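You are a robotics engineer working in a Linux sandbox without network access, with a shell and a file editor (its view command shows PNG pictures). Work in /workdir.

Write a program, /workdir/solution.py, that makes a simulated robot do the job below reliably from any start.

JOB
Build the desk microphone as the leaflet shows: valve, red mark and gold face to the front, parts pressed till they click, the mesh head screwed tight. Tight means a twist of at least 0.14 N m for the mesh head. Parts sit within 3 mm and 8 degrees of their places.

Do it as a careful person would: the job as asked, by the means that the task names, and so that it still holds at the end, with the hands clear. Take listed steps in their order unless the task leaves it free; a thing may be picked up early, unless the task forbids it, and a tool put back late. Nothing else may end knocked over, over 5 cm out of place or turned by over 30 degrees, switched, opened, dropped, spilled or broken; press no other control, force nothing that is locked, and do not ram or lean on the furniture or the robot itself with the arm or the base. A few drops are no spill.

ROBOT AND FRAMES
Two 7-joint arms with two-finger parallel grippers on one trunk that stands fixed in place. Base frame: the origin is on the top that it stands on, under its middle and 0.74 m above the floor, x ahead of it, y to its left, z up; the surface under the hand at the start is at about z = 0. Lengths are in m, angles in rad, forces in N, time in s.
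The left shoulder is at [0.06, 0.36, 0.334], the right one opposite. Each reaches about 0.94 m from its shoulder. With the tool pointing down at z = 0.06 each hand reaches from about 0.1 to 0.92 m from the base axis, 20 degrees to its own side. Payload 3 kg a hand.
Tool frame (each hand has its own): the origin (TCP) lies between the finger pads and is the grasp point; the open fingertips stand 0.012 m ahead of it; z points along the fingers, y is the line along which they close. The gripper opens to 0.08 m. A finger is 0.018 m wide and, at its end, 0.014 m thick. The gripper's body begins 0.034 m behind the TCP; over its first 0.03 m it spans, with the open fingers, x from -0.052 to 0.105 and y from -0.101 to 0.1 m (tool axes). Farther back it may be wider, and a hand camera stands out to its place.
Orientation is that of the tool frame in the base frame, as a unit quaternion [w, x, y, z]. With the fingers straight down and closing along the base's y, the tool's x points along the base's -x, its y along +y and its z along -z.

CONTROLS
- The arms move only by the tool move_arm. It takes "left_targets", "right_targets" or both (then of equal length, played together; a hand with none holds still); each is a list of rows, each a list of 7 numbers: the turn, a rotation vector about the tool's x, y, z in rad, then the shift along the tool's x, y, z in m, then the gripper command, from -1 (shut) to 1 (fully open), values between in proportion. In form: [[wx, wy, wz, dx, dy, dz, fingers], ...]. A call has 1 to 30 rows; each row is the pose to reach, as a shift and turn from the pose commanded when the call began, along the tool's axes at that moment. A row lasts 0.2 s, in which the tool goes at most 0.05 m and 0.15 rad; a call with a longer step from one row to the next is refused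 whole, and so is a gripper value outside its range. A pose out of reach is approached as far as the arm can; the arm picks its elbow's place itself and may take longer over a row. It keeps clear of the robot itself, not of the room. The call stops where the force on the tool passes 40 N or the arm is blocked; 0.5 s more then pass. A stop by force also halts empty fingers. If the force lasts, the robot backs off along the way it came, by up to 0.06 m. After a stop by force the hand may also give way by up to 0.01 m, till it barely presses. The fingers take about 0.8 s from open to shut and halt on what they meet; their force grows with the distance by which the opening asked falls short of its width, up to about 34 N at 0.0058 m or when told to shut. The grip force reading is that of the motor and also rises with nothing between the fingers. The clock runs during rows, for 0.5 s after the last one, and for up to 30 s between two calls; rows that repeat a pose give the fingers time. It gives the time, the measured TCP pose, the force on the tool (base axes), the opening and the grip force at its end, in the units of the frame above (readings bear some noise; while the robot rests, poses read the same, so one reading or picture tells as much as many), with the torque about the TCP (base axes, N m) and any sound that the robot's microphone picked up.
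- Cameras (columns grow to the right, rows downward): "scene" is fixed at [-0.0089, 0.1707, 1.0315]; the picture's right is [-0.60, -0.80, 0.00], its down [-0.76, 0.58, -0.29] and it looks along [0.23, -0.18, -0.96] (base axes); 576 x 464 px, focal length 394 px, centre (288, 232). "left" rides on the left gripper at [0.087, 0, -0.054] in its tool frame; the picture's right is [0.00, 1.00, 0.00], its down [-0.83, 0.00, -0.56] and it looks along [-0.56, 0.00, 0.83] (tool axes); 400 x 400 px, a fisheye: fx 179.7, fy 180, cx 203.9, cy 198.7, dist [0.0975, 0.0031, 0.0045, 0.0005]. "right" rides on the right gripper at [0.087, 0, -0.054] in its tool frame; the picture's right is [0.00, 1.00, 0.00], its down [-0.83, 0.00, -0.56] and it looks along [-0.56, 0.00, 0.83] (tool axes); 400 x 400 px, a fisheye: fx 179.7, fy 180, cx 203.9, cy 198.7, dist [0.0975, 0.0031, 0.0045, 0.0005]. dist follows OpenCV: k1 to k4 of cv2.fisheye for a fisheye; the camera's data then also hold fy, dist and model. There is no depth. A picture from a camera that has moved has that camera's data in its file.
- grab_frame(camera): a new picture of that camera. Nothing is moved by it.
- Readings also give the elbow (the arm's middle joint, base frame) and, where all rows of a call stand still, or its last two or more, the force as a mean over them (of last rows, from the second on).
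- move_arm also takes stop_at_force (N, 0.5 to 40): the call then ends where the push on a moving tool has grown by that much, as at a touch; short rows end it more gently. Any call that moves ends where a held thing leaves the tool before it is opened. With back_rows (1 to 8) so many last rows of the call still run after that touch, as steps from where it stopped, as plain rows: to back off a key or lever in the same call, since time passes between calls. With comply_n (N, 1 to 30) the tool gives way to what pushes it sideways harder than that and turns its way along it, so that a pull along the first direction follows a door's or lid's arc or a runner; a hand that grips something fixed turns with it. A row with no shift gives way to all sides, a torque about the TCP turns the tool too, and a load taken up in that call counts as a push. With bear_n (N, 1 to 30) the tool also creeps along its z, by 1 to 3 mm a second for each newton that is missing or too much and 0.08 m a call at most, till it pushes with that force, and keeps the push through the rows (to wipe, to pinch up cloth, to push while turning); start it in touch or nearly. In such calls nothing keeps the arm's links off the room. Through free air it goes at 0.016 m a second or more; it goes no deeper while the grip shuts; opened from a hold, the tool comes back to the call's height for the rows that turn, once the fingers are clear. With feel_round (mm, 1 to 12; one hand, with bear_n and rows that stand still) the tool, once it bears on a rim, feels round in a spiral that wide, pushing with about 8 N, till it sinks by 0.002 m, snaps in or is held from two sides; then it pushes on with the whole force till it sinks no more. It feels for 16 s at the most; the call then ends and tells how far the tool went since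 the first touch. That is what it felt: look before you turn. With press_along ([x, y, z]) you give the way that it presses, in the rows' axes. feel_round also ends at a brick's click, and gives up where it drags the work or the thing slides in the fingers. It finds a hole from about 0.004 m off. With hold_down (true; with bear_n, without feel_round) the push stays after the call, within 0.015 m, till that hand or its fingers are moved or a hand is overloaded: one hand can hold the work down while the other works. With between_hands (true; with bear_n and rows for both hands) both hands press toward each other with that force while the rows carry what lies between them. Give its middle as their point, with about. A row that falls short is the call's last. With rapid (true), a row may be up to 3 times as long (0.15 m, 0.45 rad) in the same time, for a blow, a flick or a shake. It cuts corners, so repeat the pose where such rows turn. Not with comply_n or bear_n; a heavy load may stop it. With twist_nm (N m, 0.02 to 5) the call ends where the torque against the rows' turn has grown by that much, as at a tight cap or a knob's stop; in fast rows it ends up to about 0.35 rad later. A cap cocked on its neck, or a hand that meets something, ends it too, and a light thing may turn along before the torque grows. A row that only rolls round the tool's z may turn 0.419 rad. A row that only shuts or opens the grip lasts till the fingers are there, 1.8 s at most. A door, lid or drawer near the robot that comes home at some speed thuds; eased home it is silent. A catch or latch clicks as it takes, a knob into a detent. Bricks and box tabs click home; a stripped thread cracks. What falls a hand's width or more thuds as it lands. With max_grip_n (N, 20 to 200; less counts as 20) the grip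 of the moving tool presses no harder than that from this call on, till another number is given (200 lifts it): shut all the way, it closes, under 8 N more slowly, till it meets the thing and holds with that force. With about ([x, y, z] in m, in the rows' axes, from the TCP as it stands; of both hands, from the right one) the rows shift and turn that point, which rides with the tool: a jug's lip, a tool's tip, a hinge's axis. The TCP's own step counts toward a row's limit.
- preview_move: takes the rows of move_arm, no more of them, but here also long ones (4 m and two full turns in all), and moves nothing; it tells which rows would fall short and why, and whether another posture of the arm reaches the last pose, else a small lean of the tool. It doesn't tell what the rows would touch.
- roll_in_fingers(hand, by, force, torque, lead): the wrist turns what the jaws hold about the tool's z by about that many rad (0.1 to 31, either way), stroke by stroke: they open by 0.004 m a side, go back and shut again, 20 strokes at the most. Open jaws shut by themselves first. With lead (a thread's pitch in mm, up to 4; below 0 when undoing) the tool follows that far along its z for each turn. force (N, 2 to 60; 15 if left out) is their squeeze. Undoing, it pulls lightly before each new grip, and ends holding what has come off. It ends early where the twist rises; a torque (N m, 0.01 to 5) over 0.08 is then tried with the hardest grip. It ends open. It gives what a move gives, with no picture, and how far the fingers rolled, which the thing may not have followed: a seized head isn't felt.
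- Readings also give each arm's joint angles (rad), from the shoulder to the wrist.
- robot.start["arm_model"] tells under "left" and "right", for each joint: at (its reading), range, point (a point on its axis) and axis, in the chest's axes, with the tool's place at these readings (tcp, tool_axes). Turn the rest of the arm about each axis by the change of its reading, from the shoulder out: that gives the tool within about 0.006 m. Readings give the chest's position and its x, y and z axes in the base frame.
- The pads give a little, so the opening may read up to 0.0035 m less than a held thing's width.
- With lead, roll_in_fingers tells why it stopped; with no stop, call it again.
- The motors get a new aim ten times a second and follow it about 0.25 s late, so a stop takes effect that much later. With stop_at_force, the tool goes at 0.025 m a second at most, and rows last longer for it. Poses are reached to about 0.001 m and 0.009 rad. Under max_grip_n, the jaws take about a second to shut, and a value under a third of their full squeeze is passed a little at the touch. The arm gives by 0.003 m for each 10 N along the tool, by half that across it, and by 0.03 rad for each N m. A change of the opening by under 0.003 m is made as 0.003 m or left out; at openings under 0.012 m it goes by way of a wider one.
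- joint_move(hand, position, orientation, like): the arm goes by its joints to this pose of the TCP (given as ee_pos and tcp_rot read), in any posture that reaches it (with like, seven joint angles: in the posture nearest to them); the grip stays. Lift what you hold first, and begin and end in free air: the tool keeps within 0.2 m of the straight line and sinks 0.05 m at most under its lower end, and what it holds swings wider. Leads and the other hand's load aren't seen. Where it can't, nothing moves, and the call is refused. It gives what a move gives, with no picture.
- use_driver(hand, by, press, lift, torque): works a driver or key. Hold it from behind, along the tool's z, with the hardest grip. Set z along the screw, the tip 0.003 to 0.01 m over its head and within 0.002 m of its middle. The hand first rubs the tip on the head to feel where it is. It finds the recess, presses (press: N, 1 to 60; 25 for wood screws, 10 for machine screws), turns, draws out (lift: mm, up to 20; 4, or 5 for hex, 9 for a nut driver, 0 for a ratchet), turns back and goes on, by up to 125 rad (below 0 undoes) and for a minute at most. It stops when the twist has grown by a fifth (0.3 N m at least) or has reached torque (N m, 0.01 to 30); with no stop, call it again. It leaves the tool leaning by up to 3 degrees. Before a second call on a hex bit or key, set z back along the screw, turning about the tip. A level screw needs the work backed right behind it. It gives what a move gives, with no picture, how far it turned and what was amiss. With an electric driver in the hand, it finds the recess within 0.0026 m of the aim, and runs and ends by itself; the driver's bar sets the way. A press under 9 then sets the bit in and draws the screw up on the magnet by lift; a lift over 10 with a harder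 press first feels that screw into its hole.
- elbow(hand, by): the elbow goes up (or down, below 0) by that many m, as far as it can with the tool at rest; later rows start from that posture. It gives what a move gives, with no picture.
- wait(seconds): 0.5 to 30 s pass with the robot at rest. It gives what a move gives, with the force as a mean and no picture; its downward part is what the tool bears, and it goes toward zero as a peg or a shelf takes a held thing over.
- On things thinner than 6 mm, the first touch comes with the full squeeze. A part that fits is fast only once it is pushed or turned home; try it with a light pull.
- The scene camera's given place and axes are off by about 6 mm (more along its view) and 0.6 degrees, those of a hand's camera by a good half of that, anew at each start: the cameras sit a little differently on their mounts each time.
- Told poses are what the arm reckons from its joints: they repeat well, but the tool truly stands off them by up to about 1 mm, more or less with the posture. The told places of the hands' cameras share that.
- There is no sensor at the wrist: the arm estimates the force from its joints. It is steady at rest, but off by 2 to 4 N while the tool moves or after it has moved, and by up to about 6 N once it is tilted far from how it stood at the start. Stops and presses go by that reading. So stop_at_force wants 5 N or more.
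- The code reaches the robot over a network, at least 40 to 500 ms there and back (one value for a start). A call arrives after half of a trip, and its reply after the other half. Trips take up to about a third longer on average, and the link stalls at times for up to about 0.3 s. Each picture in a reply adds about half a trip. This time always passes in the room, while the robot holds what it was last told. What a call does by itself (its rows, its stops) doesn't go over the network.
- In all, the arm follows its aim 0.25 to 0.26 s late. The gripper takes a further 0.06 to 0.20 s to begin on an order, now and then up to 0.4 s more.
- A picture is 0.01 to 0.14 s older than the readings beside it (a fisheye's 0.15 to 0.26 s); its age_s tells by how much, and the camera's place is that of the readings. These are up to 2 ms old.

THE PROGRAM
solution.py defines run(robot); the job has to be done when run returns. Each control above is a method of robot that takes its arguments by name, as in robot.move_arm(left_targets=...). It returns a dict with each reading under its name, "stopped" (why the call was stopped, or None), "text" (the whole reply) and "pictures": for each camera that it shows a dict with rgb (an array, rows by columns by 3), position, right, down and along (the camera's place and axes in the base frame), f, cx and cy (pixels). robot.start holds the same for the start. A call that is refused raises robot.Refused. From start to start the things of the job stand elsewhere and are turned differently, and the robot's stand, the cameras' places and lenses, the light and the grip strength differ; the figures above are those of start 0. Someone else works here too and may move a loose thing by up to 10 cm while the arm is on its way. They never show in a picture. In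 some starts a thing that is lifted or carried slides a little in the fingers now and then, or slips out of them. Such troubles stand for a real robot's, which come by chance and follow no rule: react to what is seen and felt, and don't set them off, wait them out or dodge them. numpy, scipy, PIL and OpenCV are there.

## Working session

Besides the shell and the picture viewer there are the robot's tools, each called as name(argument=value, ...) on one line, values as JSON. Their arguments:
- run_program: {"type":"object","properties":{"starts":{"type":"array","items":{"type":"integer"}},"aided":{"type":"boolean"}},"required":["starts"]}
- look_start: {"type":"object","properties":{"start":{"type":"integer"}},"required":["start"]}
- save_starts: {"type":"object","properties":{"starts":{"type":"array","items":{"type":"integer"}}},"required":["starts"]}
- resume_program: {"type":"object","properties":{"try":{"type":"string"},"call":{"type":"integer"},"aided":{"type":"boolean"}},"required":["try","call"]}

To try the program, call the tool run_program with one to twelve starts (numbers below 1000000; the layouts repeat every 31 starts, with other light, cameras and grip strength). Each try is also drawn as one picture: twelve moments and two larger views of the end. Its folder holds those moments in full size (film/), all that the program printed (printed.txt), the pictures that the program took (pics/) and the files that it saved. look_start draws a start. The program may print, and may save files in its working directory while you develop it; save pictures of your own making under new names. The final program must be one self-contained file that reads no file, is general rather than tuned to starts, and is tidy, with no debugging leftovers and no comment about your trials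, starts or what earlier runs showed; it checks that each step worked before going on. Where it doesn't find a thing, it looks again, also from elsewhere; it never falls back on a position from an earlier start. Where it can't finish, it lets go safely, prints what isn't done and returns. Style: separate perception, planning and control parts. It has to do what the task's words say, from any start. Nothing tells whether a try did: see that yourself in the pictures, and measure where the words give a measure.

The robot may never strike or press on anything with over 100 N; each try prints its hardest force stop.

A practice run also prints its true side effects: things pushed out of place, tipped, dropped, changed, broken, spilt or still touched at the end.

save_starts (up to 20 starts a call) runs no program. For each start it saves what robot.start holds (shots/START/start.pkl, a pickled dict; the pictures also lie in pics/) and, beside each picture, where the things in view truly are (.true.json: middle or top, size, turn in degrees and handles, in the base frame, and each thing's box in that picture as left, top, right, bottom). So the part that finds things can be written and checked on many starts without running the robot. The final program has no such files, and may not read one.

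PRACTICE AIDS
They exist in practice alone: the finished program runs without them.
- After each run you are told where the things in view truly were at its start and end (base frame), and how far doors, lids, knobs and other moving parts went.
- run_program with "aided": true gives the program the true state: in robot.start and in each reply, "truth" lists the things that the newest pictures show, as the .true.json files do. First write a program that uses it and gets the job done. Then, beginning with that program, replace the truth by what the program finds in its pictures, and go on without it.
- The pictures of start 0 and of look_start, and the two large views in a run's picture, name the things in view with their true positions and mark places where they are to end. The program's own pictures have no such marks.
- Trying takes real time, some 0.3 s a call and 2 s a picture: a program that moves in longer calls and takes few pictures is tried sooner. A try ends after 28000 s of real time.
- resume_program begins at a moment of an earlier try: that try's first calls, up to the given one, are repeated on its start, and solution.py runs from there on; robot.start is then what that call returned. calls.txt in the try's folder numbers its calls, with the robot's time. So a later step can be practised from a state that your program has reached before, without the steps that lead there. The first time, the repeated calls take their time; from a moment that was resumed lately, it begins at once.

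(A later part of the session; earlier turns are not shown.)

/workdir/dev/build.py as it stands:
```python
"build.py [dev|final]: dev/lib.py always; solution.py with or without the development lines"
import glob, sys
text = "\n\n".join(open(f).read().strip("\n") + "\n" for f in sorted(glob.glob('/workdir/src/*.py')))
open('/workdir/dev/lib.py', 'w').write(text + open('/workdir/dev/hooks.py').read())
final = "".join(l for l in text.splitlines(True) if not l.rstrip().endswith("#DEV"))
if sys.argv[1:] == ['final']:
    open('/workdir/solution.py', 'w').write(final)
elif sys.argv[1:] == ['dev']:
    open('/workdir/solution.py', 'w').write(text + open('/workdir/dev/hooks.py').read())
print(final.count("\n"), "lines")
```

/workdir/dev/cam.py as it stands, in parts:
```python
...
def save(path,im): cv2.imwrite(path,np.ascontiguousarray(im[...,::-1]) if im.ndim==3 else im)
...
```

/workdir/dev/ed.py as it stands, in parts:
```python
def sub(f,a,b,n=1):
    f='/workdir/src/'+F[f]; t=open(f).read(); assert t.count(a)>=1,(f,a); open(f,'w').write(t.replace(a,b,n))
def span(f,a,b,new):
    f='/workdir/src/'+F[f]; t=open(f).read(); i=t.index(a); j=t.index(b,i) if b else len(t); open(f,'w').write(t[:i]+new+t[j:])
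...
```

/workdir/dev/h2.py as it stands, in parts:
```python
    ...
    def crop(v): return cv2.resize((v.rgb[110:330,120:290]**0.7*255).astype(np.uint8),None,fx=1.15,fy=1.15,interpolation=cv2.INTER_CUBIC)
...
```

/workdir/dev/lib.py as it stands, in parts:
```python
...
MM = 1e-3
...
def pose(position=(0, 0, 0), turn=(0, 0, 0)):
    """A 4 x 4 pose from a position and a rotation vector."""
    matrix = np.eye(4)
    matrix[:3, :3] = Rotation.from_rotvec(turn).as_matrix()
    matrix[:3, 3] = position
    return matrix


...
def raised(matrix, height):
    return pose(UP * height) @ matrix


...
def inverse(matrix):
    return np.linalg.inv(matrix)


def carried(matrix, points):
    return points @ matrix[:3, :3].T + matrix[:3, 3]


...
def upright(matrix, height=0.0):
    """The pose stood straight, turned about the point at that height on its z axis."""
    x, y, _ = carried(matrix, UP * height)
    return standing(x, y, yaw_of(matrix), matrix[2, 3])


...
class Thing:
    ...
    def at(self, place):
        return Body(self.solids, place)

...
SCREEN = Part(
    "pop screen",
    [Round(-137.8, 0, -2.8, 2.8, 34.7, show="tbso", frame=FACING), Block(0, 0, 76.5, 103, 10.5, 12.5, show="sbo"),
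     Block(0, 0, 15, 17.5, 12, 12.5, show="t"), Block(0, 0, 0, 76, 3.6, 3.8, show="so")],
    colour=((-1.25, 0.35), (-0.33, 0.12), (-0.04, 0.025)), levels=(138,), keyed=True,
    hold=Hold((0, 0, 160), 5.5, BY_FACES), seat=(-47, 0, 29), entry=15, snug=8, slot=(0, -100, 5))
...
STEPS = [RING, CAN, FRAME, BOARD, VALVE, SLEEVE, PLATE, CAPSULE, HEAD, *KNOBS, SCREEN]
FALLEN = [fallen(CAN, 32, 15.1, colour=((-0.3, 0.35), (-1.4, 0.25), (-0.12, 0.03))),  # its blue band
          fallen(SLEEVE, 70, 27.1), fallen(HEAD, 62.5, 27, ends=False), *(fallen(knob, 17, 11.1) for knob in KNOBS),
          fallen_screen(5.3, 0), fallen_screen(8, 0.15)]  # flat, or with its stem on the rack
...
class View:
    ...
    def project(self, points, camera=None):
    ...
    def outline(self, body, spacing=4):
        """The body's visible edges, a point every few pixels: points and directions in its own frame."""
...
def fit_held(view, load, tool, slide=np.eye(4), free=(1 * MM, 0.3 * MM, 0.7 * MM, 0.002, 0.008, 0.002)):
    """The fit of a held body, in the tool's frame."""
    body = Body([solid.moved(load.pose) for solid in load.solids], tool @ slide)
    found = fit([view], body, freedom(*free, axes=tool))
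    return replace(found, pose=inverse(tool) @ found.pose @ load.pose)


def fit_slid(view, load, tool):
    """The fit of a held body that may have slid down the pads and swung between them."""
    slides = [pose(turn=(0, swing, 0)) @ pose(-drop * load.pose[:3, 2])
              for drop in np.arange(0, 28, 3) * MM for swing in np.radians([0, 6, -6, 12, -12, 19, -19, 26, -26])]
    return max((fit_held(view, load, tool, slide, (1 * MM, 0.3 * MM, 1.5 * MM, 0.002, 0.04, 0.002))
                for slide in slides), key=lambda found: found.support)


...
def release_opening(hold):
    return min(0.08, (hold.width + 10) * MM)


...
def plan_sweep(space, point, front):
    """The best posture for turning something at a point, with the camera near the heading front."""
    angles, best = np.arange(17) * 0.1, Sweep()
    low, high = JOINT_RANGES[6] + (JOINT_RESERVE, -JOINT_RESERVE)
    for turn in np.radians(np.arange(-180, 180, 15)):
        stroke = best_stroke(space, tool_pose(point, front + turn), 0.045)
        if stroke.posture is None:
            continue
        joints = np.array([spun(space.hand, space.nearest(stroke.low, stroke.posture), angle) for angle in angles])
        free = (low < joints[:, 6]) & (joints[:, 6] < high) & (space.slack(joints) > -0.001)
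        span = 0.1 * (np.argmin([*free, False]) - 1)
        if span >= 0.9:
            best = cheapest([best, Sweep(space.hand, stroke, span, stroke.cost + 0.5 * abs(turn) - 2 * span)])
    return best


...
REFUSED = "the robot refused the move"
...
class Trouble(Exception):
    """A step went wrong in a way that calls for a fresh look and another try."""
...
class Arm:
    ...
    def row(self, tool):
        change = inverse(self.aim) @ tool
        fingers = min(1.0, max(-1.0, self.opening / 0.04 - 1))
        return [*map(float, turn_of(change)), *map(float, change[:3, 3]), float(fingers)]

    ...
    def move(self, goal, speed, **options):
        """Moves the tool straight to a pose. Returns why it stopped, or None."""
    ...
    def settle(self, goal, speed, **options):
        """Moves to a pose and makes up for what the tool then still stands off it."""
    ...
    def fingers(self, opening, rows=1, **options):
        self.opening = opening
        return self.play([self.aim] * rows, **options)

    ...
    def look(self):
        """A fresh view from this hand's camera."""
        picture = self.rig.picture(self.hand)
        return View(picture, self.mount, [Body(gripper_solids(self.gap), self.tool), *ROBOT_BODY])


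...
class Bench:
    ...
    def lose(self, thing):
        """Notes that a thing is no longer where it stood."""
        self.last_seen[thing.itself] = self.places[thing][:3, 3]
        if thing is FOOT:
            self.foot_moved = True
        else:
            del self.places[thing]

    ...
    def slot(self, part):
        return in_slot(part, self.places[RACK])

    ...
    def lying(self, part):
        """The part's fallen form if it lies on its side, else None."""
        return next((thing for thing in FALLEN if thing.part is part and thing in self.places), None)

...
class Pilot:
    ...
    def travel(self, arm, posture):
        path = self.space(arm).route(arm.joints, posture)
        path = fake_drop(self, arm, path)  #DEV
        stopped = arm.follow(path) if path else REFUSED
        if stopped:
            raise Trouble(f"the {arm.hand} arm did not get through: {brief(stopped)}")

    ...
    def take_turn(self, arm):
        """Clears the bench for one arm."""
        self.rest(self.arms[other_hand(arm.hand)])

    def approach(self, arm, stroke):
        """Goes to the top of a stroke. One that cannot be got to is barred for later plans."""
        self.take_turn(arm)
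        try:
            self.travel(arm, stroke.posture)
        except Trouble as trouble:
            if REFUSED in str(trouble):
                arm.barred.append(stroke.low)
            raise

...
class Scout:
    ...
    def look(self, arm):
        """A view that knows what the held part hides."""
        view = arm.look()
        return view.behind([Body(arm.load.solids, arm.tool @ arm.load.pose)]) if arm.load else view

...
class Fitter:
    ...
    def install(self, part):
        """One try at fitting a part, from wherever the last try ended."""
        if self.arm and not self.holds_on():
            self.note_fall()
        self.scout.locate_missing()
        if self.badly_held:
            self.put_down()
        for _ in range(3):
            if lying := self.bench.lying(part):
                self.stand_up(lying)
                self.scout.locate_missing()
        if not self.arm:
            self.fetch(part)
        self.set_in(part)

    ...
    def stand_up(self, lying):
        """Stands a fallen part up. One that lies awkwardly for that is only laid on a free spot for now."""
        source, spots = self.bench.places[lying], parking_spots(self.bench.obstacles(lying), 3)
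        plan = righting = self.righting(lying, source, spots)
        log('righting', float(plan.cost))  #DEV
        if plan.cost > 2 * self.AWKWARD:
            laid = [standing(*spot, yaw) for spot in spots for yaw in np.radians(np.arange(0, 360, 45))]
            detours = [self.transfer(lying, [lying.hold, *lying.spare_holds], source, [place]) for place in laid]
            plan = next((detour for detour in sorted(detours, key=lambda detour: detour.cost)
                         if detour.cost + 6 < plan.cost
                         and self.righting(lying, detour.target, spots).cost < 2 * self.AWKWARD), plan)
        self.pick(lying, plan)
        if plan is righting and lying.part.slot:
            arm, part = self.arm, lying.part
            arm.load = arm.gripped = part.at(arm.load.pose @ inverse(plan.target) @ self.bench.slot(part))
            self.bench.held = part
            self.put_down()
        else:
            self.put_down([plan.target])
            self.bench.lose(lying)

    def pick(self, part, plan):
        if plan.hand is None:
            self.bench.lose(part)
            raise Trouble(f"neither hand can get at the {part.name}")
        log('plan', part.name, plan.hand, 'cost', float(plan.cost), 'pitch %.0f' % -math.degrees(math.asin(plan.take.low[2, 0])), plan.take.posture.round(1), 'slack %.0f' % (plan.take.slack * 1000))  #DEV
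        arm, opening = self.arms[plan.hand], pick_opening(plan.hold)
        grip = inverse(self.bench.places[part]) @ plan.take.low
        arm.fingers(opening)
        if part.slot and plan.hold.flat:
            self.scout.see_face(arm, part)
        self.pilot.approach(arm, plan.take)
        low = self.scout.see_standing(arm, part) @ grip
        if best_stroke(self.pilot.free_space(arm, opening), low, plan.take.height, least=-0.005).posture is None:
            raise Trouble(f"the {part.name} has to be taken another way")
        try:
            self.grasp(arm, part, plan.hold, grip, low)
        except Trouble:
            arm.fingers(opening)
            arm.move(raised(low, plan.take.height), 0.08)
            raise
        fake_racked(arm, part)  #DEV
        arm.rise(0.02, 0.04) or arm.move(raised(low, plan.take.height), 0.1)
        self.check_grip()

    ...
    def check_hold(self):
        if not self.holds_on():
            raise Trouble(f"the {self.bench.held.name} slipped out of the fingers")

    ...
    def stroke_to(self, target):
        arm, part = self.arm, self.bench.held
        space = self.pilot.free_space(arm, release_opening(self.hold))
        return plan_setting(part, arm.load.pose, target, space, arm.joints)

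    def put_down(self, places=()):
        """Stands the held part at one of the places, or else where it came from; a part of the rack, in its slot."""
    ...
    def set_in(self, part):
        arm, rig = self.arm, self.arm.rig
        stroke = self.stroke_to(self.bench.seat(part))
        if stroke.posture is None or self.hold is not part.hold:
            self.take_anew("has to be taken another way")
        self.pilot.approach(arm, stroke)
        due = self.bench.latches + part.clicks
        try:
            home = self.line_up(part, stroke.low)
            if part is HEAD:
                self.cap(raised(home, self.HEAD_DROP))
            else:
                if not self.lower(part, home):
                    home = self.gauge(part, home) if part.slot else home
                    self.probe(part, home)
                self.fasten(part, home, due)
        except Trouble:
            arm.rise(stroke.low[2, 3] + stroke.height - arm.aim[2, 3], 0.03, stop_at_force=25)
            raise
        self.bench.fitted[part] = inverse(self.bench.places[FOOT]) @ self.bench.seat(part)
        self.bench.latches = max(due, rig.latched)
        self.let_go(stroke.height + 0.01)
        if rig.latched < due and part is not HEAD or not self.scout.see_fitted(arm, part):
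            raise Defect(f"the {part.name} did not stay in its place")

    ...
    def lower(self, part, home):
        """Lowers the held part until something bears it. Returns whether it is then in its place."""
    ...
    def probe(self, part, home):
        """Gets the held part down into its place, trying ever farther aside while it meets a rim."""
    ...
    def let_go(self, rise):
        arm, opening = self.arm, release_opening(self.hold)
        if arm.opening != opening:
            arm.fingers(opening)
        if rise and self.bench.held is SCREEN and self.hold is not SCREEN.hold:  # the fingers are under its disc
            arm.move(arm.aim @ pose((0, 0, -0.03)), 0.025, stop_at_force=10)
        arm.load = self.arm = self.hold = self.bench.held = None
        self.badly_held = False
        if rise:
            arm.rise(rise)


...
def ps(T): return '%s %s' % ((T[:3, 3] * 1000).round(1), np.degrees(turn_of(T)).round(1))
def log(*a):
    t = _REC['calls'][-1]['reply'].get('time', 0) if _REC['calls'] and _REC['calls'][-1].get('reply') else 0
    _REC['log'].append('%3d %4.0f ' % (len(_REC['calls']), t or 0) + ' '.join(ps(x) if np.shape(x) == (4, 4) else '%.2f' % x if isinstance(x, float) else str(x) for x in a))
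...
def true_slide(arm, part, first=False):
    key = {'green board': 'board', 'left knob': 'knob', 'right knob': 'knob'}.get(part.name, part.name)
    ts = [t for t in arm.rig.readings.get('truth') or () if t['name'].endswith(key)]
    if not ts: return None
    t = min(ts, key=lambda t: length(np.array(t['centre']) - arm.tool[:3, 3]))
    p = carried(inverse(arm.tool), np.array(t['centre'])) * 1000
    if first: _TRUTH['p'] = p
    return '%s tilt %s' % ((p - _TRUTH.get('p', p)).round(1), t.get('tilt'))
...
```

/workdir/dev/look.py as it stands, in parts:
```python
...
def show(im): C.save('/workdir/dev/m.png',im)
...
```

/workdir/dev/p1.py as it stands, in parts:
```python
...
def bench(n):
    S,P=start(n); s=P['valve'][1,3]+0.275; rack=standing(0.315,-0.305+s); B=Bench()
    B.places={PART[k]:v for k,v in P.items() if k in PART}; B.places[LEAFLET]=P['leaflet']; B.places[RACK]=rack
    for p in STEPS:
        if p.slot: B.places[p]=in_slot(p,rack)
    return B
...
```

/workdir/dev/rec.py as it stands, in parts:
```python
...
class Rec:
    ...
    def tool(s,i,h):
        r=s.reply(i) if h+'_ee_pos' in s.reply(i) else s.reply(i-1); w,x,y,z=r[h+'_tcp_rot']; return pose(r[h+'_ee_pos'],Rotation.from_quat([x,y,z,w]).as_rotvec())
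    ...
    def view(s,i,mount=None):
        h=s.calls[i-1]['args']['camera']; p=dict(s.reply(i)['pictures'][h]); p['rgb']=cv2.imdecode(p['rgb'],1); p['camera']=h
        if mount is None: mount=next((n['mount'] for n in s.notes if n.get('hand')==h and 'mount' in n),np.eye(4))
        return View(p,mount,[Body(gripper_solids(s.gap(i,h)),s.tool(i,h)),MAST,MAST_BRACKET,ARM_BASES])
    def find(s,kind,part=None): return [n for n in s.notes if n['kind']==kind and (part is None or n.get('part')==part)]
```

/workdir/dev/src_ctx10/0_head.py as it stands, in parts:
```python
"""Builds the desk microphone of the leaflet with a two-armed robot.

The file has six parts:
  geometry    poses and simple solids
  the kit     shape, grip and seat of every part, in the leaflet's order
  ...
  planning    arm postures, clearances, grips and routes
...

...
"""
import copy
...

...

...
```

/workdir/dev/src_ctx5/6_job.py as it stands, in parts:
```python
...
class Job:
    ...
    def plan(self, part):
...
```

resume_program(try="066_start124", call=748, aided=true)

```text
start 124: the program ran to its end; ended at 1631 s after 672 calls; force stops 0; side effects: vm screen is still touched; picture: runs/070_start124/film.png
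truly, at the start (base frame, m): microphone foot middle [0.274, -0.057, 0.025], turned -102.0 degrees; damper ring middle [0.155, 0.012, 0.005], turned -91.0 degrees; green amplifier board middle [0.32, -0.21, 0.036], turned -90.0 degrees; body sleeve middle [0.284, 0.291, 0.035], turned -117.0 degrees; transformer can middle [0.355, 0.098, 0.016], turned -99.0 degrees; microphone frame middle [0.089, -0.082, 0.041], turned -71.0 degrees; glass valve middle [0.315, -0.275, 0.038], turned -90.0 degrees; head plate middle [0.208, -0.268, 0.011], turned -51.0 degrees; gold capsule middle [0.315, -0.33, 0.037], turned -90.0 degrees; mesh head middle [0.121, 0.18, 0.032], turned -54.0 degrees; cream knob middle [0.183, 0.081, 0.009], turned -75.0 degrees; cream knob middle [0.214, 0.228, 0.009], turned -123.0 degrees; pop screen middle [0.315, -0.405, 0.091], turned -90.0 degrees; microphone leaflet middle [0.517, -0.006, 0.133], turned -94.0 degrees
truly, at the end (base frame, m): microphone foot middle [0.274, -0.057, 0.025], turned -102.0 degrees; damper ring middle [0.285, -0.059, 0.033], turned -73.0 degrees; body sleeve middle [0.285, -0.059, 0.091], turned -128.0 degrees; transformer can middle [0.322, -0.012, 0.045], turned -95.0 degrees; microphone frame middle [0.285, -0.059, 0.079], turned -101.0 degrees; head plate middle [0.285, -0.059, 0.131], turned -102.0 degrees; mesh head middle [0.285, -0.059, 0.167], turned -79.0 degrees; cream knob middle [0.246, 0.004, 0.039], turned -102.0 degrees; cream knob middle [0.223, -0.101, 0.039], turned 119.0 degrees; pop screen middle [0.316, -0.407, 0.106], turned 90.0 degrees; microphone leaflet middle [0.517, -0.006, 0.133], turned -94.0 degrees
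Trying again: the pop screen slipped out of the fingers.
Trying again: the left arm did not get through: the robot refused the move.
Trying again: the fallen pop screen has to be taken another way.
Trying again: the left arm did not get through: the robot refused the move.
Trying again: the fallen pop screen has to be taken another way.
Trying again: the pop screen does not go in.
Trying again: the pop screen has to be taken another way.
Stopped: the pop screen does not go in. Not done: fit the pop screen.
Trying again: the pop screen does not go in.
lf.route(posture, goal)
  File "solution.py", line 1084, in route
    least = min(0.0, *self.slack([start, goal])) - 0.001
                      ~~~~~~~~~~^^^^^^^^^^^^^^^
  File "solution.py", line 1051, in slack
    joints = np.atleast_2d(joints)
    ary = asanyarray(ary)
ValueError: setting an array element with a sequence. The requested array has an inhomogeneous shape after 1 dimensions. The detected shape was (2,) + inhomogeneous part.
```

```bash
cd /workdir && dev/L 070_start124 150 | grep -v '~' | head -110 | cut -c1-150
```

```text
 0 0 ----- fit the pop screen
 0 0 plan pop screen left cost 5.30 pitch 30 [1. 0.7 0.3 1.5 0. 0.4 -0.4] slack 4
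 9 0 face [314.3 -403.9 5.] [0. 0. -0.3] 0.82 86 [188.414 -369.79 300.529]
 12 0 racked [314.1 -404.1 5.] [-0. -0.1 -0.3] 0.86 113
 16 0 racked [314.1 -404.1 5.] [-0. -0.1 -0.3] 0.80 136
 16 0 at grip [0. 0.2 -0.4] [0.1 0.2 -0.1]
 17 926 gripped gap 5.7 24.90 [1.3, 2.2, -0.2]
 21 929 TROUBLE the pop screen slipped out of the fingers
 25 0 search fallen pop screen [180.1 -422.3 0.] [-0. -0. -150.4] 0.91 0.45 0
 29 0 search fallen pop screen [180. -422.4 0.] [-0. -0. -150.5] 0.92 0.71 1
 32 0 search fallen pop screen [179.9 -422.5 0.] [-0. -0. -150.5] 0.92 0.75 2
 32 0 righting inf
 32 0 plan fallen pop screen left cost 2.90 pitch -30 [0.9 1. 0.5 1.2 0.1 0.8 1.6] slack 4
 37 0 check fallen pop screen [179.5 -423. 0.] [-0. -0. -150.5] 0.79 109
 41 0 check fallen pop screen [179.4 -423.2 0.] [-0. -0. -151.] 0.72 126
 41 0 at grip [-0.2 0.4 0.1] [0.3 0.1 -0.6]
 42 992 gripped gap 13.2 24.90 [-0.3, 3.6, -1.3]
 48 0 TRUE SLIDE None
 48 0 held [0.3 0.8 -0.4] [-0.1 0.3 0.] 0.83 slid [-0.1 0. -0.2] [0. -3.1 -0.] 0.86
 49 0 REFUSED joint_move it found no way there; nothing moved
 53 0 REFUSED joint_move it found no way there; nothing moved
 54 1004 TROUBLE the left arm did not get through: the robot refused the move
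 54 1004 TROUBLE the fallen pop screen has to be taken another way
 57 0 TRUE SLIDE None
 57 0 held [0.1 0.6 -0.4] [-0.1 0.2 0.] 0.86 slid [-0.1 -0. -0.2] [0. -3.2 0.] 0.90
 59 1013 down 0.3
 61 1015 righting inf
 61 1015 plan fallen pop screen left cost 2.92 pitch -30 [0.9 1. 0.5 1.2 0.1 0.9 1.6] slack 4
 65 0 check fallen pop screen [179.2 -423.5 -0.] [0. -0. -150.3] 0.75 109
 69 0 check fallen pop screen [179.1 -424. -0.] [0. -0. -149.6] 0.74 126
 69 0 at grip [-0.1 -0.6 -0.3] [-0.5 0. 0.6]
 70 1026 gripped gap 13.2 25.40 [-0.4, 3.1, -0.4]
 76 0 TRUE SLIDE None
 76 0 held [-0.3 0.6 -0.8] [-0.1 0.3 0.] 0.79 slid [-0.1 0. -0.2] [0. -2.9 0.] 0.80
 77 0 REFUSED joint_move it found no way there; nothing moved
 80 0 REFUSED joint_move it found no way there; nothing moved
 82 0 REFUSED joint_move it found no way there; nothing moved
 83 1039 TROUBLE the left arm did not get through: the robot refused the move
 83 1039 TROUBLE the fallen pop screen has to be taken another way
 86 0 TRUE SLIDE None
 86 0 held [-1.2 0.8 0.3] [-0.1 -0.3 0.1] 0.91 slid [0. 0. 0.] [-0. 0.6 0.] 0.91
 88 1048 down -0.8
 90 1050 righting inf
 90 1050 plan fallen pop screen left cost 2.90 pitch -20 [0.9 1.1 0.6 1.2 -0.2 0.9 1.9] slack 4
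 94 0 check fallen pop screen [178.8 -424.3 -0.] [-0. -0. -149.3] 0.80 109
 98 0 check fallen pop screen [178.5 -424.5 -0.] [-0. -0. -149.2] 0.77 138
 98 0 at grip [-0.1 -0.2 -0.2] [0.2 0. 0.1]
 99 1061 gripped gap 13.2 25.00 [1.8, 1.5, 0.5]
105 0 TRUE SLIDE None
105 0 held [-0.1 0.5 -0.5] [-0. 0.2 0.] 0.82 slid [-0.1 -0. 0.1] [0. -2.8 -0.] 0.87
110 0 TRUE SLIDE None
110 0 held [0.7 -0.6 -0.4] [0. 0.3 -0.] 0.85 slid [-0.1 -0. 0.2] [0. -2.9 0.] 0.89
112 1084 down -6.5
123 0 search fallen pop screen [262.2 179.5 0.] [0. 0. 134.6] 0.62 0.61 1
126 0 search fallen pop screen [262.3 179.4 0.] [0. 0. 136.1] 0.70 0.61 2
126 0 righting 2.17
126 0 plan fallen pop screen right cost 2.17 pitch 0 [1.4 0.4 -0.3 2.2 0.2 0.6 1.7] slack 5
130 0 check fallen pop screen [262.4 179.5 0.] [0. 0. 135.4] 0.91 115
134 0 check fallen pop screen [262.4 179.5 0.] [0. 0. 135.1] 0.74 190
134 0 at grip [0.1 0.2 -0.2] [-0.2 0.2 -0.3]
135 1125 gripped gap 13.2 24.90 [-1.3, -0.2, -0.7]
141 0 TRUE SLIDE None
141 0 held [0.5 0.1 -0.6] [-0. -0.5 0.] 0.80 slid [-0.1 -0. -0.3] [-0. 1.3 -0.] 0.83
147 0 TRUE SLIDE [-36.5 0.6 -61.7] tilt 6
147 0 held [-0.7 -0. 1.1] [-0. -0.7 0.] 0.53 slid [-0. 0. 0.] [0. -0. 0.] 0.53
148 1146 touch 13.2 [-2.6, 0.3, 2.8] [-0.984 0.632]
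150 1147 borne 13.1 [-2.4, 0.4, 6.3] [-1.284 0.632]
154 1151 touch 13.4 [-2.9, 0.0, 3.6] [-0.084 0.132]
156 1153 borne 13.3 [-2.8, 0.2, 10.6] [-0.084 0.132]
160 1156 touch 13.2 [-2.9, 0.6, 2.6] [-1.284 -0.068]
162 1158 borne 13.1 [-2.8, 0.6, 10.0] [-1.284 -0.068]
166 1162 touch 13.3 [-3.4, 1.2, 2.5] [1.016 0.232]
168 1164 borne 13.2 [-3.2, 1.3, 9.6] [0.916 0.232]
172 1168 touch 13.2 [-2.9, 0.2, 3.3] [-1.584 -0.068]
174 1169 borne 13.1 [-1.5, 0.2, 10.7] [-1.984 -0.168]
179 1174 touch 13.4 [-2.0, -0.4, 2.3] [1.916 0.232]
181 1176 borne 13.3 [-2.1, -0.5, 5.6] [1.816 0.232]
185 1180 touch 13.3 [-3.4, 0.6, 2.8] [-0.084 1.632]
187 1181 borne 13.2 [-2.1, 0.8, 9.8] [-0.484 1.532]
191 1185 touch 13.2 [-3.6, 0.3, 2.3] [-0.284 -1.168]
193 1187 borne 13.1 [-3.5, 0.3, 9.7] [-0.284 -1.168]
198 1192 touch 13.4 [-2.6, 0.9, 1.2] [-0.984 1.432]
200 1193 borne 13.3 [-1.4, 1.4, 8.3] [-1.384 1.332]
205 1198 touch 13.2 [-3.2, 1.1, 2.7] [1.316 0.432]
207 1199 borne 13.1 [-3.0, 1.2, 10.0] [1.316 0.432]
212 1204 touch 13.4 [-2.1, 1.1, 3.1] [-1.384 -1.268]
214 1206 borne 13.3 [-2.1, 1.0, 10.3] [-1.384 -1.368]
218 1210 touch 13.1 [-2.9, 0.9, 2.2] [0.616 -1.068]
220 1211 borne 13.0 [-2.8, 0.9, 9.5] [0.616 -1.168]
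225 1216 touch 13.2 [-3.4, 0.7, 2.1] [-2.884 0.732]
227 1218 borne 13.1 [-2.1, 0.8, 9.5] [-3.284 0.632]
231 1222 touch 13.3 [-3.5, -0.2, 2.4] [3.616 0.232]
233 1224 borne 13.2 [-2.1, 0.1, 9.3] [3.116 0.132]
238 1229 touch 13.2 [-2.1, 0.4, 1.2] [-1.984 1.732]
240 1230 borne 13.1 [-2.0, 0.4, 8.8] [-1.884 1.632]
245 1235 touch 13.2 [-2.1, -0.5, 2.6] [2.216 1.532]
247 1237 borne 13.1 [-2.0, -0.5, 9.7] [2.216 1.532]
251 1241 touch 13.5 [-2.2, 0.7, 3.1] [-1.584 -0.868]
253 1242 borne 13.4 [-2.4, 0.8, 10.4] [-1.584 -0.868]
258 1247 touch 13.2 [-3.9, 0.9, 2.7] [2.316 -0.668]
260 1249 borne 13.1 [-2.5, 0.8, 9.9] [1.916 -0.768]
265 1254 touch 13.4 [-2.4, 0.7, 1.9] [0.116 2.932]
267 1255 borne 13.3 [-2.4, 0.8, 9.1] [0.116 2.932]
271 1259 touch 13.4 [-3.2, -0.2, 1.6] [-0.284 -2.468]
273 1261 borne 13.2 [-3.0, -0.1, 9.0] [-0.284 -2.468]
274 1261 TROUBLE the pop screen does not go in
274 1261 TROUBLE the pop screen has to be taken another way
278 0 TRUE SLIDE [-36.9 0.5 -61.3] tilt 5
278 0 held [-0.7 -0.1 1.6] [-0. -0.7 0.] 0.52 slid [0. 0. -0.] [-0. -0. -0.] 0.52
279 1267 touch 13.3 [-2.8, 0.1, 2.1] [-0.638 0.539]
```

```bash
cd /workdir && cat dev/rec.py dev/look.py dev/ed.py; dev/L 070_start124 250 | grep -A12 '^ *48 ' | cut -c1-220 | head -14
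```

```text
"loads a recorded run"
from look import *
class Rec:
    def __init__(s,run):
        s.R=pickle.load(open(f'/workdir/runs/{run}/rec.pkl','rb')); s.calls=s.R['calls']; s.notes=s.R['notes']
    def reply(s,i): return s.calls[i-1]['reply']
    def tool(s,i,h):
        r=s.reply(i) if h+'_ee_pos' in s.reply(i) else s.reply(i-1); w,x,y,z=r[h+'_tcp_rot']; return pose(r[h+'_ee_pos'],Rotation.from_quat([x,y,z,w]).as_rotvec())
    def gap(s,i,h): return (s.reply(i) if h+'_ee_pos' in s.reply(i) else s.reply(i-1))[h+'_finger_gap']
    def view(s,i,mount=None):
        h=s.calls[i-1]['args']['camera']; p=dict(s.reply(i)['pictures'][h]); p['rgb']=cv2.imdecode(p['rgb'],1); p['camera']=h
        if mount is None: mount=next((n['mount'] for n in s.notes if n.get('hand')==h and 'mount' in n),np.eye(4))
        return View(p,mount,[Body(gripper_solids(s.gap(i,h)),s.tool(i,h)),MAST,MAST_BRACKET,ARM_BASES])
    def find(s,kind,part=None): return [n for n in s.notes if n['kind']==kind and (part is None or n.get('part')==part)]
from exp import *
import cam as C
def virt(v,target,half,n=420,up=UP,bodies=(),g=0.7,ticks=True):
    "perspective view from the camera toward target; plane through target, scale in mm"
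    target=np.array(target,float); d=unit(target-v.eye); L=length(target-v.eye); r=unit(np.cross(d,up)); dn=np.cross(d,r); s=2*half/n
    j,i=np.meshgrid(np.arange(n)-(n-1)/2,np.arange(n)-(n-1)/2)
    im=sample(v.rgb,v.project(target+j[...,None]*r*s+i[...,None]*dn*s),cv2.INTER_CUBIC); im=np.clip(np.maximum(im,0)**g*265,0,255).astype(np.uint8)
    for b in bodies:
        P=carried(b.pose,v.outline(b,2.5)[0]) if isinstance(b,Body) else np.atleast_2d(b)
        q=P-v.eye; q=q*(L/(q@d))[:,None]; uv=np.stack([q@r,q@dn],1)/s+(n-1)/2
        for p in uv: cv2.circle(im,tuple((p*16).astype(int)),16,(255,0,0),-1,cv2.LINE_AA,4)
    return im
def ortho(v,o,ex,ey,w,h,k=8,g=0.7):
    "picture warped on a plane; o origin (m), ex, ey unit axes, w=(lo,hi), h=(lo,hi) in mm; ey up"
    X,Y=np.meshgrid(np.arange(w[0]*k,w[1]*k)/k,np.arange(h[1]*k,h[0]*k,-1)/k)
    im=sample(v.rgb,v.project(np.array(o)+X[...,None]*np.array(ex)*MM+Y[...,None]*np.array(ey)*MM),cv2.INTER_CUBIC); im=np.clip(np.maximum(im,0)**g*265,0,255).astype(np.uint8)
    for x in range(-(-w[0]//5)*5,w[1],5):
        u=int((x-w[0])*k); cv2.line(im,(u,0),(u,8),(255,0,0),1); cv2.putText(im,str(x),(u-8,20),0,0.36,(255,0,0),1)
        for y in range(-(-h[0]//5)*5,h[1],5): cv2.circle(im,(u,int((h[1]-y)*k)),1,(255,0,0),-1)
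    for y in range(-(-h[0]//5)*5,h[1],5):
        u=int((h[1]-y)*k); cv2.line(im,(0,u),(8,u),(255,0,0),1); cv2.putText(im,str(y),(10,u+4),0,0.36,(255,0,0),1)
    return im
def side(v,T,w,h,k=8,g=0.7):
    "vertical plane through the axis of pose T, facing the camera"
    ex=unit(np.cross(T[:3,3]-v.eye,T[:3,2])); return ortho(v,T[:3,3],ex,T[:3,2],w,h,k,g)
def row(ims):
    H=max(i.shape[0] for i in ims); return np.hstack([np.pad(i,((0,H-i.shape[0]),(0,4),(0,0))) for i in ims])
def col(ims):
    W=max(i.shape[1] for i in ims); return np.vstack([np.pad(i,((0,4),(0,W-i.shape[1]),(0,0))) for i in ims])
def show(im): C.save('/workdir/dev/m.png',im)
def run_views(run,cal,T):
    S=pickle.load(open(f'/workdir/runs/{run}/shots.pkl','rb')); M={}
    for h,idx in cal.items(): M[h]=calibrate(S,idx,T).mount
    return S,[views_of(S,[i],M.get(s['hand'],np.eye(4)))[0] for i,s in enumerate(S)],M
def sub(f,a,b,n=1):
    f='/workdir/src/'+F[f]; t=open(f).read(); assert t.count(a)>=1,(f,a); open(f,'w').write(t.replace(a,b,n))
def span(f,a,b,new):
    f='/workdir/src/'+F[f]; t=open(f).read(); i=t.index(a); j=t.index(b,i) if b else len(t); open(f,'w').write(t[:i]+new+t[j:])
F={0:'0_head.py',1:'1_geometry.py',2:'2_kit.py',3:'3_perception.py',4:'4_planning.py',5:'5_control.py',6:'6_job.py'}
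 48 0 TRUE SLIDE None
 48 0 held [0.3 0.8 -0.4] [-0.1 0.3 0.] 0.83 slid [-0.1 0. -0.2] [0. -3.1 -0.] 0.86
 49 0 REFUSED joint_move it found no way there; nothing moved
 53 0 REFUSED joint_move it found no way there; nothing moved
 54 1004 TROUBLE the left arm did not get through: the robot refused the move
 54 1004 TROUBLE the fallen pop screen has to be taken another way
 57 0 TRUE SLIDE None
 57 0 held [0.1 0.6 -0.4] [-0.1 0.2 0.] 0.86 slid [-0.1 -0. -0.2] [0. -3.2 0.] 0.90
 59 1013 ~ move_arm STOP 18 (left hand): 
 59 1013 down 0.3
 61 1015 righting inf
 61 1015 plan fallen pop screen left cost 2.92 pitch -30 [0.9 1. 0.5 1.2 0.1 0.9 1.6] slack 4
 65 0 check fallen pop screen [179.2 -423.5 -0.] [0. -0. -150.3] 0.75 109
 69 0 check fallen pop screen [179.1 -424. -0.] [0. -0. -149.6] 0.74 126
```

```bash
cd /workdir/dev && cat > q1.py <<'E'
from rec import *
R=Rec('070_start124')
ims=[]
for n in R.find('load'):
    if n['call'] in (141,147,278):
        i=n['call']; v=R.view(i); tool=R.tool(i,n['hand']); part=[t for t in STEPS+FALLEN if t.name==n['part']][0]
        load=part.at(n['held']); f=fit_held(v,load,tool); s=fit_slid(v,load,tool)
        print(i,n['part'],f.support,f.count,s.support,s.count,ps(inverse(f.pose)@s.pose))
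        best=max((fit_held(v,load,tool,pose(turn=(0,a,0)),(1*MM,0.3*MM,1*MM,0.002,0.04,0.002)) for a in np.radians(np.arange(-24,25,4))),key=lambda f:f.support)
        print('   swing',best.support,ps(best.pose@inverse(load.pose)))
        im=np.clip(v.rgb**0.7*265,0,255).astype(np.uint8); im=cv2.resize(im,None,fx=1.5,fy=1.5)
        for P,c in ((f.pose,(255,0,0)),(best.pose,(0,255,0))):
            b=part.at(tool@P)
            for p in v.project(carried(b.pose,v.outline(b,3)[0])): cv2.circle(im,tuple(((p+0.5)*1.5-0.5).round().astype(int)),1,c,-1)
        ims.append(im[:,100:500])
show(row(ims))
E
PYTHONPATH=. python q1.py
```

```text
Traceback (most recent call last):
  File "/workdir/dev/q1.py", line 1, in <module>
    from rec import *
  File "/workdir/dev/rec.py", line 2, in <module>
    from look import *
  File "/workdir/dev/look.py", line 1, in <module>
    from exp import *
  File "/workdir/dev/exp.py", line 4, in <module>
    from lib import *
  File "/workdir/dev/lib.py", line 22, in <module>
    import cv2
ModuleNotFoundError: No module named 'cv2'
```

View /workdir/dev/m.png

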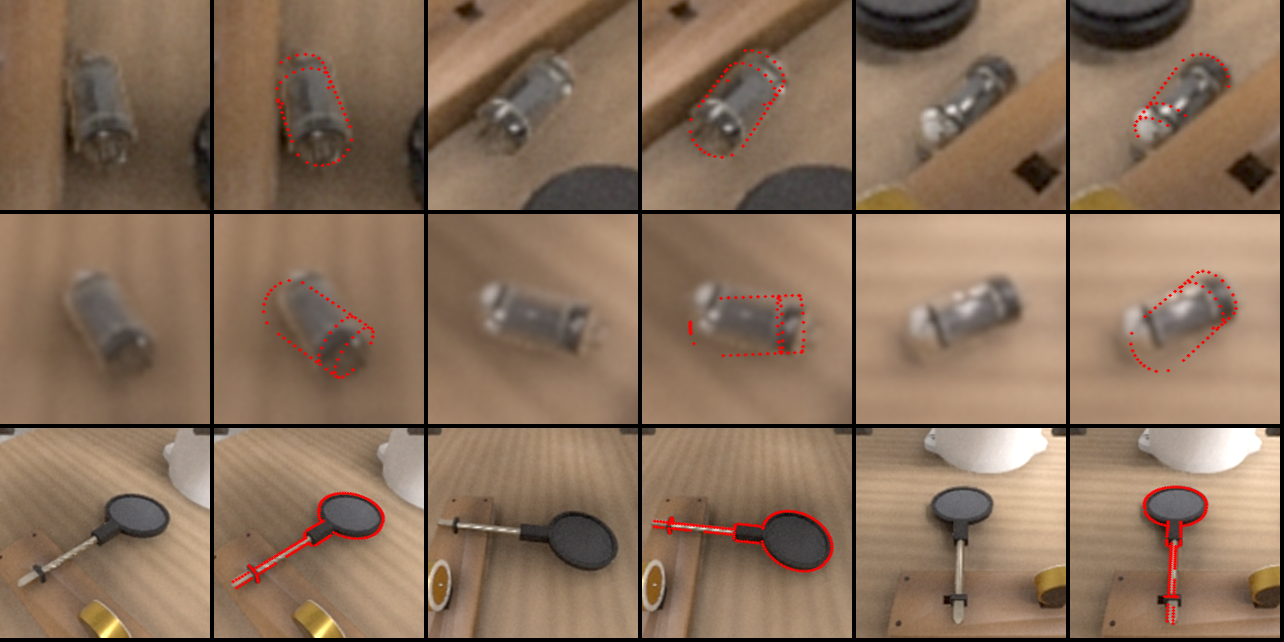

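```bash
cd /workdir/dev && python q1.py
```

```text
141 fallen pop screen 0.7967880368232727 171 0.832848310470581 163 [-0.07 -0.01 -0.29] [-0.    1.32 -0.01]
   swing 0.8328952789306641 [ 0.71  0.08 -1.35] [-0.   -1.77  0.06]
147 pop screen 0.5318542122840881 167 0.8684210777282715 147 [9.08 0.01 0.39] [ 0.04 -4.67  0.02]
   swing 0.8741722106933594 [ 0.08 -0.09 -0.86] [ 0.03 -5.57  0.02]
278 pop screen 0.6027846932411194 161 0.8782051205635071 151 [7.56 0.11 0.31] [ 0.06 -3.72  0.01]
   swing 0.8838709592819214 [ 0.79 -0.25 -1.1 ] [ 0.03 -4.68 -0.01]
```

View /workdir/dev/m.png

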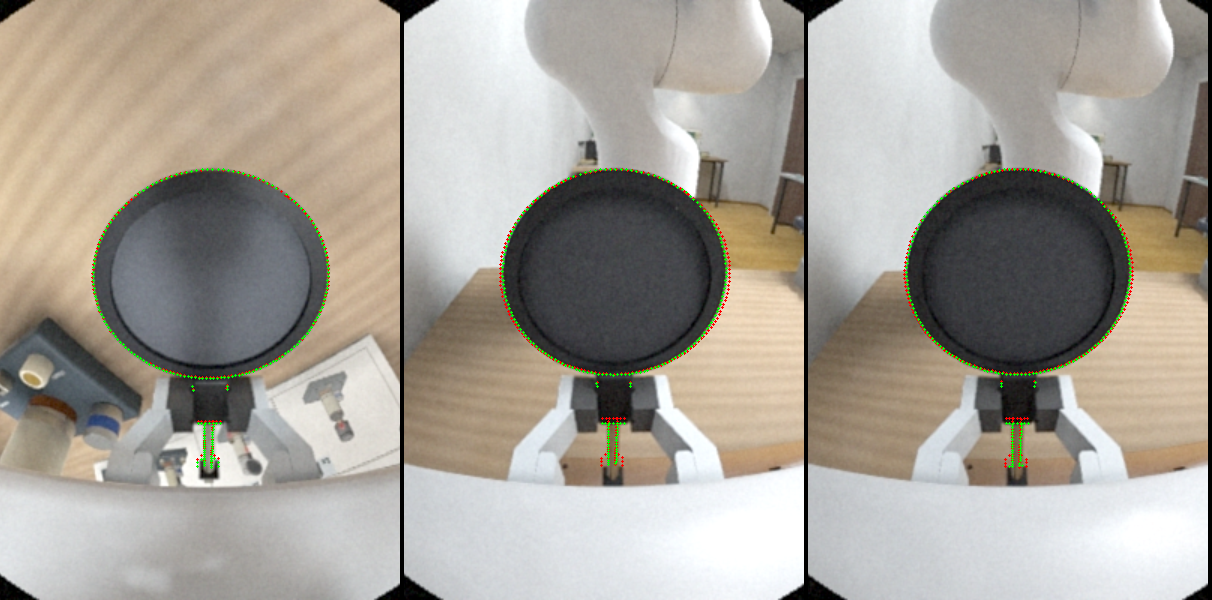

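```bash
cd /workdir/dev && cat > e1.py <<'E'
from ed import *
sub(6,'''        if self.badly_held:
            self.put_down()
''','''        if self.arm and (self.badly_held or self.hold is not part.hold):
            self.put_down()
''')
span(6,'''        if plan is righting and lying.part.slot:
''','''    def pick(self''','''        if plan is righting and lying.part.slot:
            self.return_to_slot(lying, plan.target)
        else:
            self.put_down([plan.target])
            self.bench.lose(lying)

    def return_to_slot(self, lying, target):
        """Stands the held, fallen part in the rack. It swings in the fingers as it is turned upright."""
        arm, stroke = self.arm, self.stroke_to(target)
        self.pilot.approach(arm, stroke)
        self.check_hold()
        arm.load = lying.at(fit_slid(arm.look(), arm.gripped, arm.tool).pose)
        log('   swung', arm.load.pose @ inverse(arm.gripped.pose), true_slide(arm, lying.part))  #DEV
        low = target @ inverse(arm.load.pose)
        arm.settle(raised(low, (lying.entry + 4) * MM), 0.025, stop_at_force=10)
        if not self.lower(lying, low):
            self.probe(lying, low)
        self.bench.find(lying.part, self.bench.slot(lying.part))
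        arm.fingers(release_opening(self.hold))
        arm.move(arm.aim @ pose((0, 0, -0.03)), 0.025, stop_at_force=10)
        self.let_go(stroke.height)

''')
sub(6,'''        if rise and self.bench.held is SCREEN and self.hold is not SCREEN.hold:  # the fingers are under its disc
            arm.move(arm.aim @ pose((0, 0, -0.03)), 0.025, stop_at_force=10)
''','')
sub(6,'''        if stroke.posture is None or self.hold is not part.hold:
''','''        if stroke.posture is None:
''')
sub(6,'''        self.take_turn(arm)
        try:
            self.travel(arm, stroke.posture)
        except Trouble as trouble:
            if REFUSED''','''        if stroke.posture is None:
            raise Trouble(f"the {arm.hand} arm has no room for that move")
        self.take_turn(arm)
        try:
            self.travel(arm, stroke.posture)
        except Trouble as trouble:
            if REFUSED''')
E
python e1.py && cd .. && python dev/resume.py 'fit the pop screen' 0 066_start124
```

```text
066_start124 call 748 time 899.7 ['748 899.7 s grab_frame']
```

resume_program(try="066_start124", call=748, aided=true)

```text
start 124: the program ran to its end; ended at 957 s after 45 calls; force stops 0; side effects: none; picture: runs/071_start124/film.png
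truly, at the start (base frame, m): microphone foot middle [0.274, -0.057, 0.025], turned -102.0 degrees; damper ring middle [0.155, 0.012, 0.005], turned -91.0 degrees; green amplifier board middle [0.32, -0.21, 0.036], turned -90.0 degrees; body sleeve middle [0.284, 0.291, 0.035], turned -117.0 degrees; transformer can middle [0.355, 0.098, 0.016], turned -99.0 degrees; microphone frame middle [0.089, -0.082, 0.041], turned -71.0 degrees; glass valve middle [0.315, -0.275, 0.038], turned -90.0 degrees; head plate middle [0.208, -0.268, 0.011], turned -51.0 degrees; gold capsule middle [0.315, -0.33, 0.037], turned -90.0 degrees; mesh head middle [0.121, 0.18, 0.032], turned -54.0 degrees; cream knob middle [0.183, 0.081, 0.009], turned -75.0 degrees; cream knob middle [0.214, 0.228, 0.009], turned -123.0 degrees; pop screen middle [0.315, -0.405, 0.091], turned -90.0 degrees; microphone leaflet middle [0.517, -0.006, 0.133], turned -94.0 degrees
truly, at the end (base frame, m): microphone foot middle [0.274, -0.057, 0.025], turned -102.0 degrees; damper ring middle [0.285, -0.059, 0.033], turned -73.0 degrees; body sleeve middle [0.285, -0.059, 0.091], turned -128.0 degrees; transformer can middle [0.322, -0.012, 0.045], turned -95.0 degrees; microphone frame middle [0.285, -0.059, 0.079], turned -101.0 degrees; head plate middle [0.285, -0.059, 0.131], turned -102.0 degrees; mesh head middle [0.285, -0.059, 0.167], turned -79.0 degrees; cream knob middle [0.246, 0.004, 0.039], turned -102.0 degrees; cream knob middle [0.224, -0.101, 0.039], turned 119.0 degrees; pop screen middle [0.228, -0.047, 0.115], turned -102.0 degrees
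The microphone is built.
```

```bash
cd /workdir && python dev/resume.py 'fit the pop screen' 0 066_start124 066_start116 066_start122 066_start117 && echo "RDROP = {'pop screen': (40, 12)}" >> solution.py
```

```text
066_start124 call 748 time 899.7 ['748 899.7 s grab_frame']
066_start116 call 725 time 959.2 ['725 959.2 s wait']
066_start122 call 857 time 1283.4 ['857 1283.4 s wait']
066_start117 call 729 time 1035.1 ['729 1036.9 s move_arm']
```

resume_program(try="066_start124", call=748, aided=true)

```text
start 124: the program ran to its end; ended at 1119 s after 137 calls; force stops 0; side effects: none; picture: runs/072_start124/film.png
truly, at the start (base frame, m): microphone foot middle [0.274, -0.057, 0.025], turned -102.0 degrees; damper ring middle [0.155, 0.012, 0.005], turned -91.0 degrees; green amplifier board middle [0.32, -0.21, 0.036], turned -90.0 degrees; body sleeve middle [0.284, 0.291, 0.035], turned -117.0 degrees; transformer can middle [0.355, 0.098, 0.016], turned -99.0 degrees; microphone frame middle [0.089, -0.082, 0.041], turned -71.0 degrees; glass valve middle [0.315, -0.275, 0.038], turned -90.0 degrees; head plate middle [0.208, -0.268, 0.011], turned -51.0 degrees; gold capsule middle [0.315, -0.33, 0.037], turned -90.0 degrees; mesh head middle [0.121, 0.18, 0.032], turned -54.0 degrees; cream knob middle [0.183, 0.081, 0.009], turned -75.0 degrees; cream knob middle [0.214, 0.228, 0.009], turned -123.0 degrees; pop screen middle [0.315, -0.405, 0.091], turned -90.0 degrees; microphone leaflet middle [0.517, -0.006, 0.133], turned -94.0 degrees
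truly, at the end (base frame, m): microphone foot middle [0.274, -0.057, 0.025], turned -102.0 degrees; damper ring middle [0.285, -0.059, 0.033], turned -73.0 degrees; body sleeve middle [0.285, -0.059, 0.091], turned -128.0 degrees; transformer can middle [0.322, -0.012, 0.045], turned -95.0 degrees; microphone frame middle [0.285, -0.059, 0.079], turned -101.0 degrees; head plate middle [0.285, -0.059, 0.131], turned -102.0 degrees; mesh head middle [0.285, -0.059, 0.167], turned -79.0 degrees; cream knob middle [0.246, 0.004, 0.039], turned -102.0 degrees; cream knob middle [0.223, -0.101, 0.039], turned 119.0 degrees; pop screen middle [0.228, -0.047, 0.115], turned -102.0 degrees
Trying again: dropped.
The microphone is built.
```

resume_program(try="066_start116", call=725, aided=true)

```text
start 116: the program ran to its end; ended at 3254 s after 340 calls; force stops 0; side effects: none; picture: runs/073_start116/film.png
truly, at the start (base frame, m): microphone foot middle [0.237, -0.061, 0.025], turned -95.0 degrees; damper ring middle [0.218, 0.067, 0.005], turned -105.0 degrees; green amplifier board middle [0.32, -0.21, 0.036], turned -90.0 degrees; body sleeve middle [0.215, 0.268, 0.035], turned -70.0 degrees; transformer can middle [0.311, 0.098, 0.016], turned -67.0 degrees; microphone frame middle [0.132, -0.207, 0.041], turned -77.0 degrees; glass valve middle [0.315, -0.275, 0.038], turned -90.0 degrees; head plate middle [0.24, -0.279, 0.011], turned -113.0 degrees; gold capsule middle [0.315, -0.33, 0.037], turned -90.0 degrees; mesh head middle [0.189, 0.181, 0.032], turned -112.0 degrees; cream knob middle [0.288, 0.149, 0.009], turned -86.0 degrees; cream knob middle [0.309, 0.239, 0.009], turned -64.0 degrees; pop screen middle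 [0.315, -0.405, 0.091], turned -90.0 degrees; microphone leaflet middle [0.527, 0.12, 0.133], turned -105.0 degrees
truly, at the end (base frame, m): microphone foot middle [0.237, -0.062, 0.025], turned -95.0 degrees; damper ring middle [0.249, -0.062, 0.033], turned -125.0 degrees; body sleeve middle [0.25, -0.062, 0.091], turned -90.0 degrees; transformer can middle [0.28, -0.011, 0.045], turned -72.0 degrees; microphone frame middle [0.249, -0.063, 0.079], turned -95.0 degrees; head plate middle [0.249, -0.063, 0.131], turned -95.0 degrees; mesh head middle [0.249, -0.063, 0.167], turned -132.0 degrees; cream knob middle [0.202, -0.004, 0.039], turned -76.0 degrees; cream knob middle [0.193, -0.112, 0.039], turned -114.0 degrees; pop screen middle [0.305, -0.373, 0.043], turned -91.0 degrees
Trying again: dropped.
Trying again: not to be seen: pop screen.
Trying again: not to be seen: pop screen.
Trying again: not to be seen: pop screen.
Trying again: not to be seen: pop screen.
Trying again: not to be seen: pop screen.
Trying again: not to be seen: pop screen.
Stopped: not to be seen: pop screen. Not done: fit the pop screen.
```

```bash
cd /workdir && dev/L 072_start124 150 | grep -E 'FAKE|swung|touch|TROUBLE|plan' | head -20; echo; dev/L 073_start116 150 | grep -v '~' | sed -n 7,24p
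```

```text
 0 0 plan pop screen left cost 5.30 pitch 30 [1. 0.7 0.3 1.5 0. 0.4 -0.4] slack 4
 20 930 FAKE rdrop pop screen [-0.286 11.997]
 25 0 FAKE fell [([0.258, -0.396, 0.018], 100)]
 25 0 TROUBLE dropped
 32 0 plan fallen pop screen left cost 2.87 pitch 10 [1. 1.2 0.6 0.9 -0.4 1.2 -1.7] slack 5
 68 0 plan fallen pop screen right cost 2.17 pitch 0 [1.5 0.4 -0.3 2.2 0.2 0.6 1.7] slack 5
 89 0 swung [-0.3 0.1 -1.5] [0. -1.4 -0.] [-36.4 1. -62.2] tilt 2
 92 1064 touch -1.4 [-3.0, -0.5, 2.6] [0.201 -0.334]
 95 1068 plan pop screen left cost 5.30 pitch 30 [1. 0.7 0.3 1.5 0. 0.4 -0.4] slack 4
126 1107 touch 1.0 [0.9, 2.1, 0.8] [0.141 -0.166]

 13 978 gripped gap 5.3 41.70 [-1.7, 3.3, -0.9]
 16 981 FAKE rdrop pop screen [-9.195 7.71]
 21 0 FAKE fell [([0.305, -0.373, 0.043], 76)]
 21 0 TROUBLE dropped
 25 0 search pop screen [315.7 -262.1 21.9] [69.9 -0.4 -1.1] 0.36 0.10 1
 28 0 search pop screen [317.8 -256.1 6.5] [70.4 -1.3 -1.8] 0.37 0.10 2
 31 0 search pop screen [316.1 -252. 21.4] [65.8 -0.3 -1.5] 0.35 0.10 3
 34 0 search pop screen [316.1 -251.8 21.6] [65.9 -0.4 -1.5] 0.35 0.10 4
 37 0 search fallen pop screen [499.9 58.3 0.] [0. 0. 49.4] 0.38 0.29 2
 42 0 search fallen pop screen [509.6 15.2 0.] [0. 0. 16.4] 0.30 0.29 1
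 45 0 search fallen pop screen [500.2 144.6 0.] [-0. -0. -94.4] 0.43 0.18 0
 45 0 search fallen pop screen [500.2 144.6 0.] [-0. -0. -94.4] 0.43 0.18 0
 45 0 search fallen pop screen [500.2 144.6 0.] [-0. -0. -94.4] 0.43 0.18 0
 45 0 search fallen pop screen [500.2 144.6 0.] [-0. -0. -94.4] 0.43 0.18 0
 50 0 search fallen pop screen [506.9 197.2 0.] [0. 0. -80.4] 0.51 0.21 0
 50 0 search fallen pop screen [506.9 197.2 0.] [0. 0. -80.4] 0.51 0.21 0
 50 0 search fallen pop screen [506.9 197.2 0.] [0. 0. -80.4] 0.51 0.21 0
 50 0 search fallen pop screen [506.9 197.2 0.] [0. 0. -80.4] 0.51 0.21 0
```

```bash
cd /workdir && ls runs/073_start116/film | tail -3; python - <<'E'
from PIL import Image
im=Image.open('/workdir/runs/073_start116/film.png'); print(im.size); im.crop((250,750,570,950)).resize((960,600),Image.LANCZOS).save('/workdir/dev/m.png')
E
```

```text
09_2712s.png
10_3037s.png
11_3254s.png
(1280, 1000)
```

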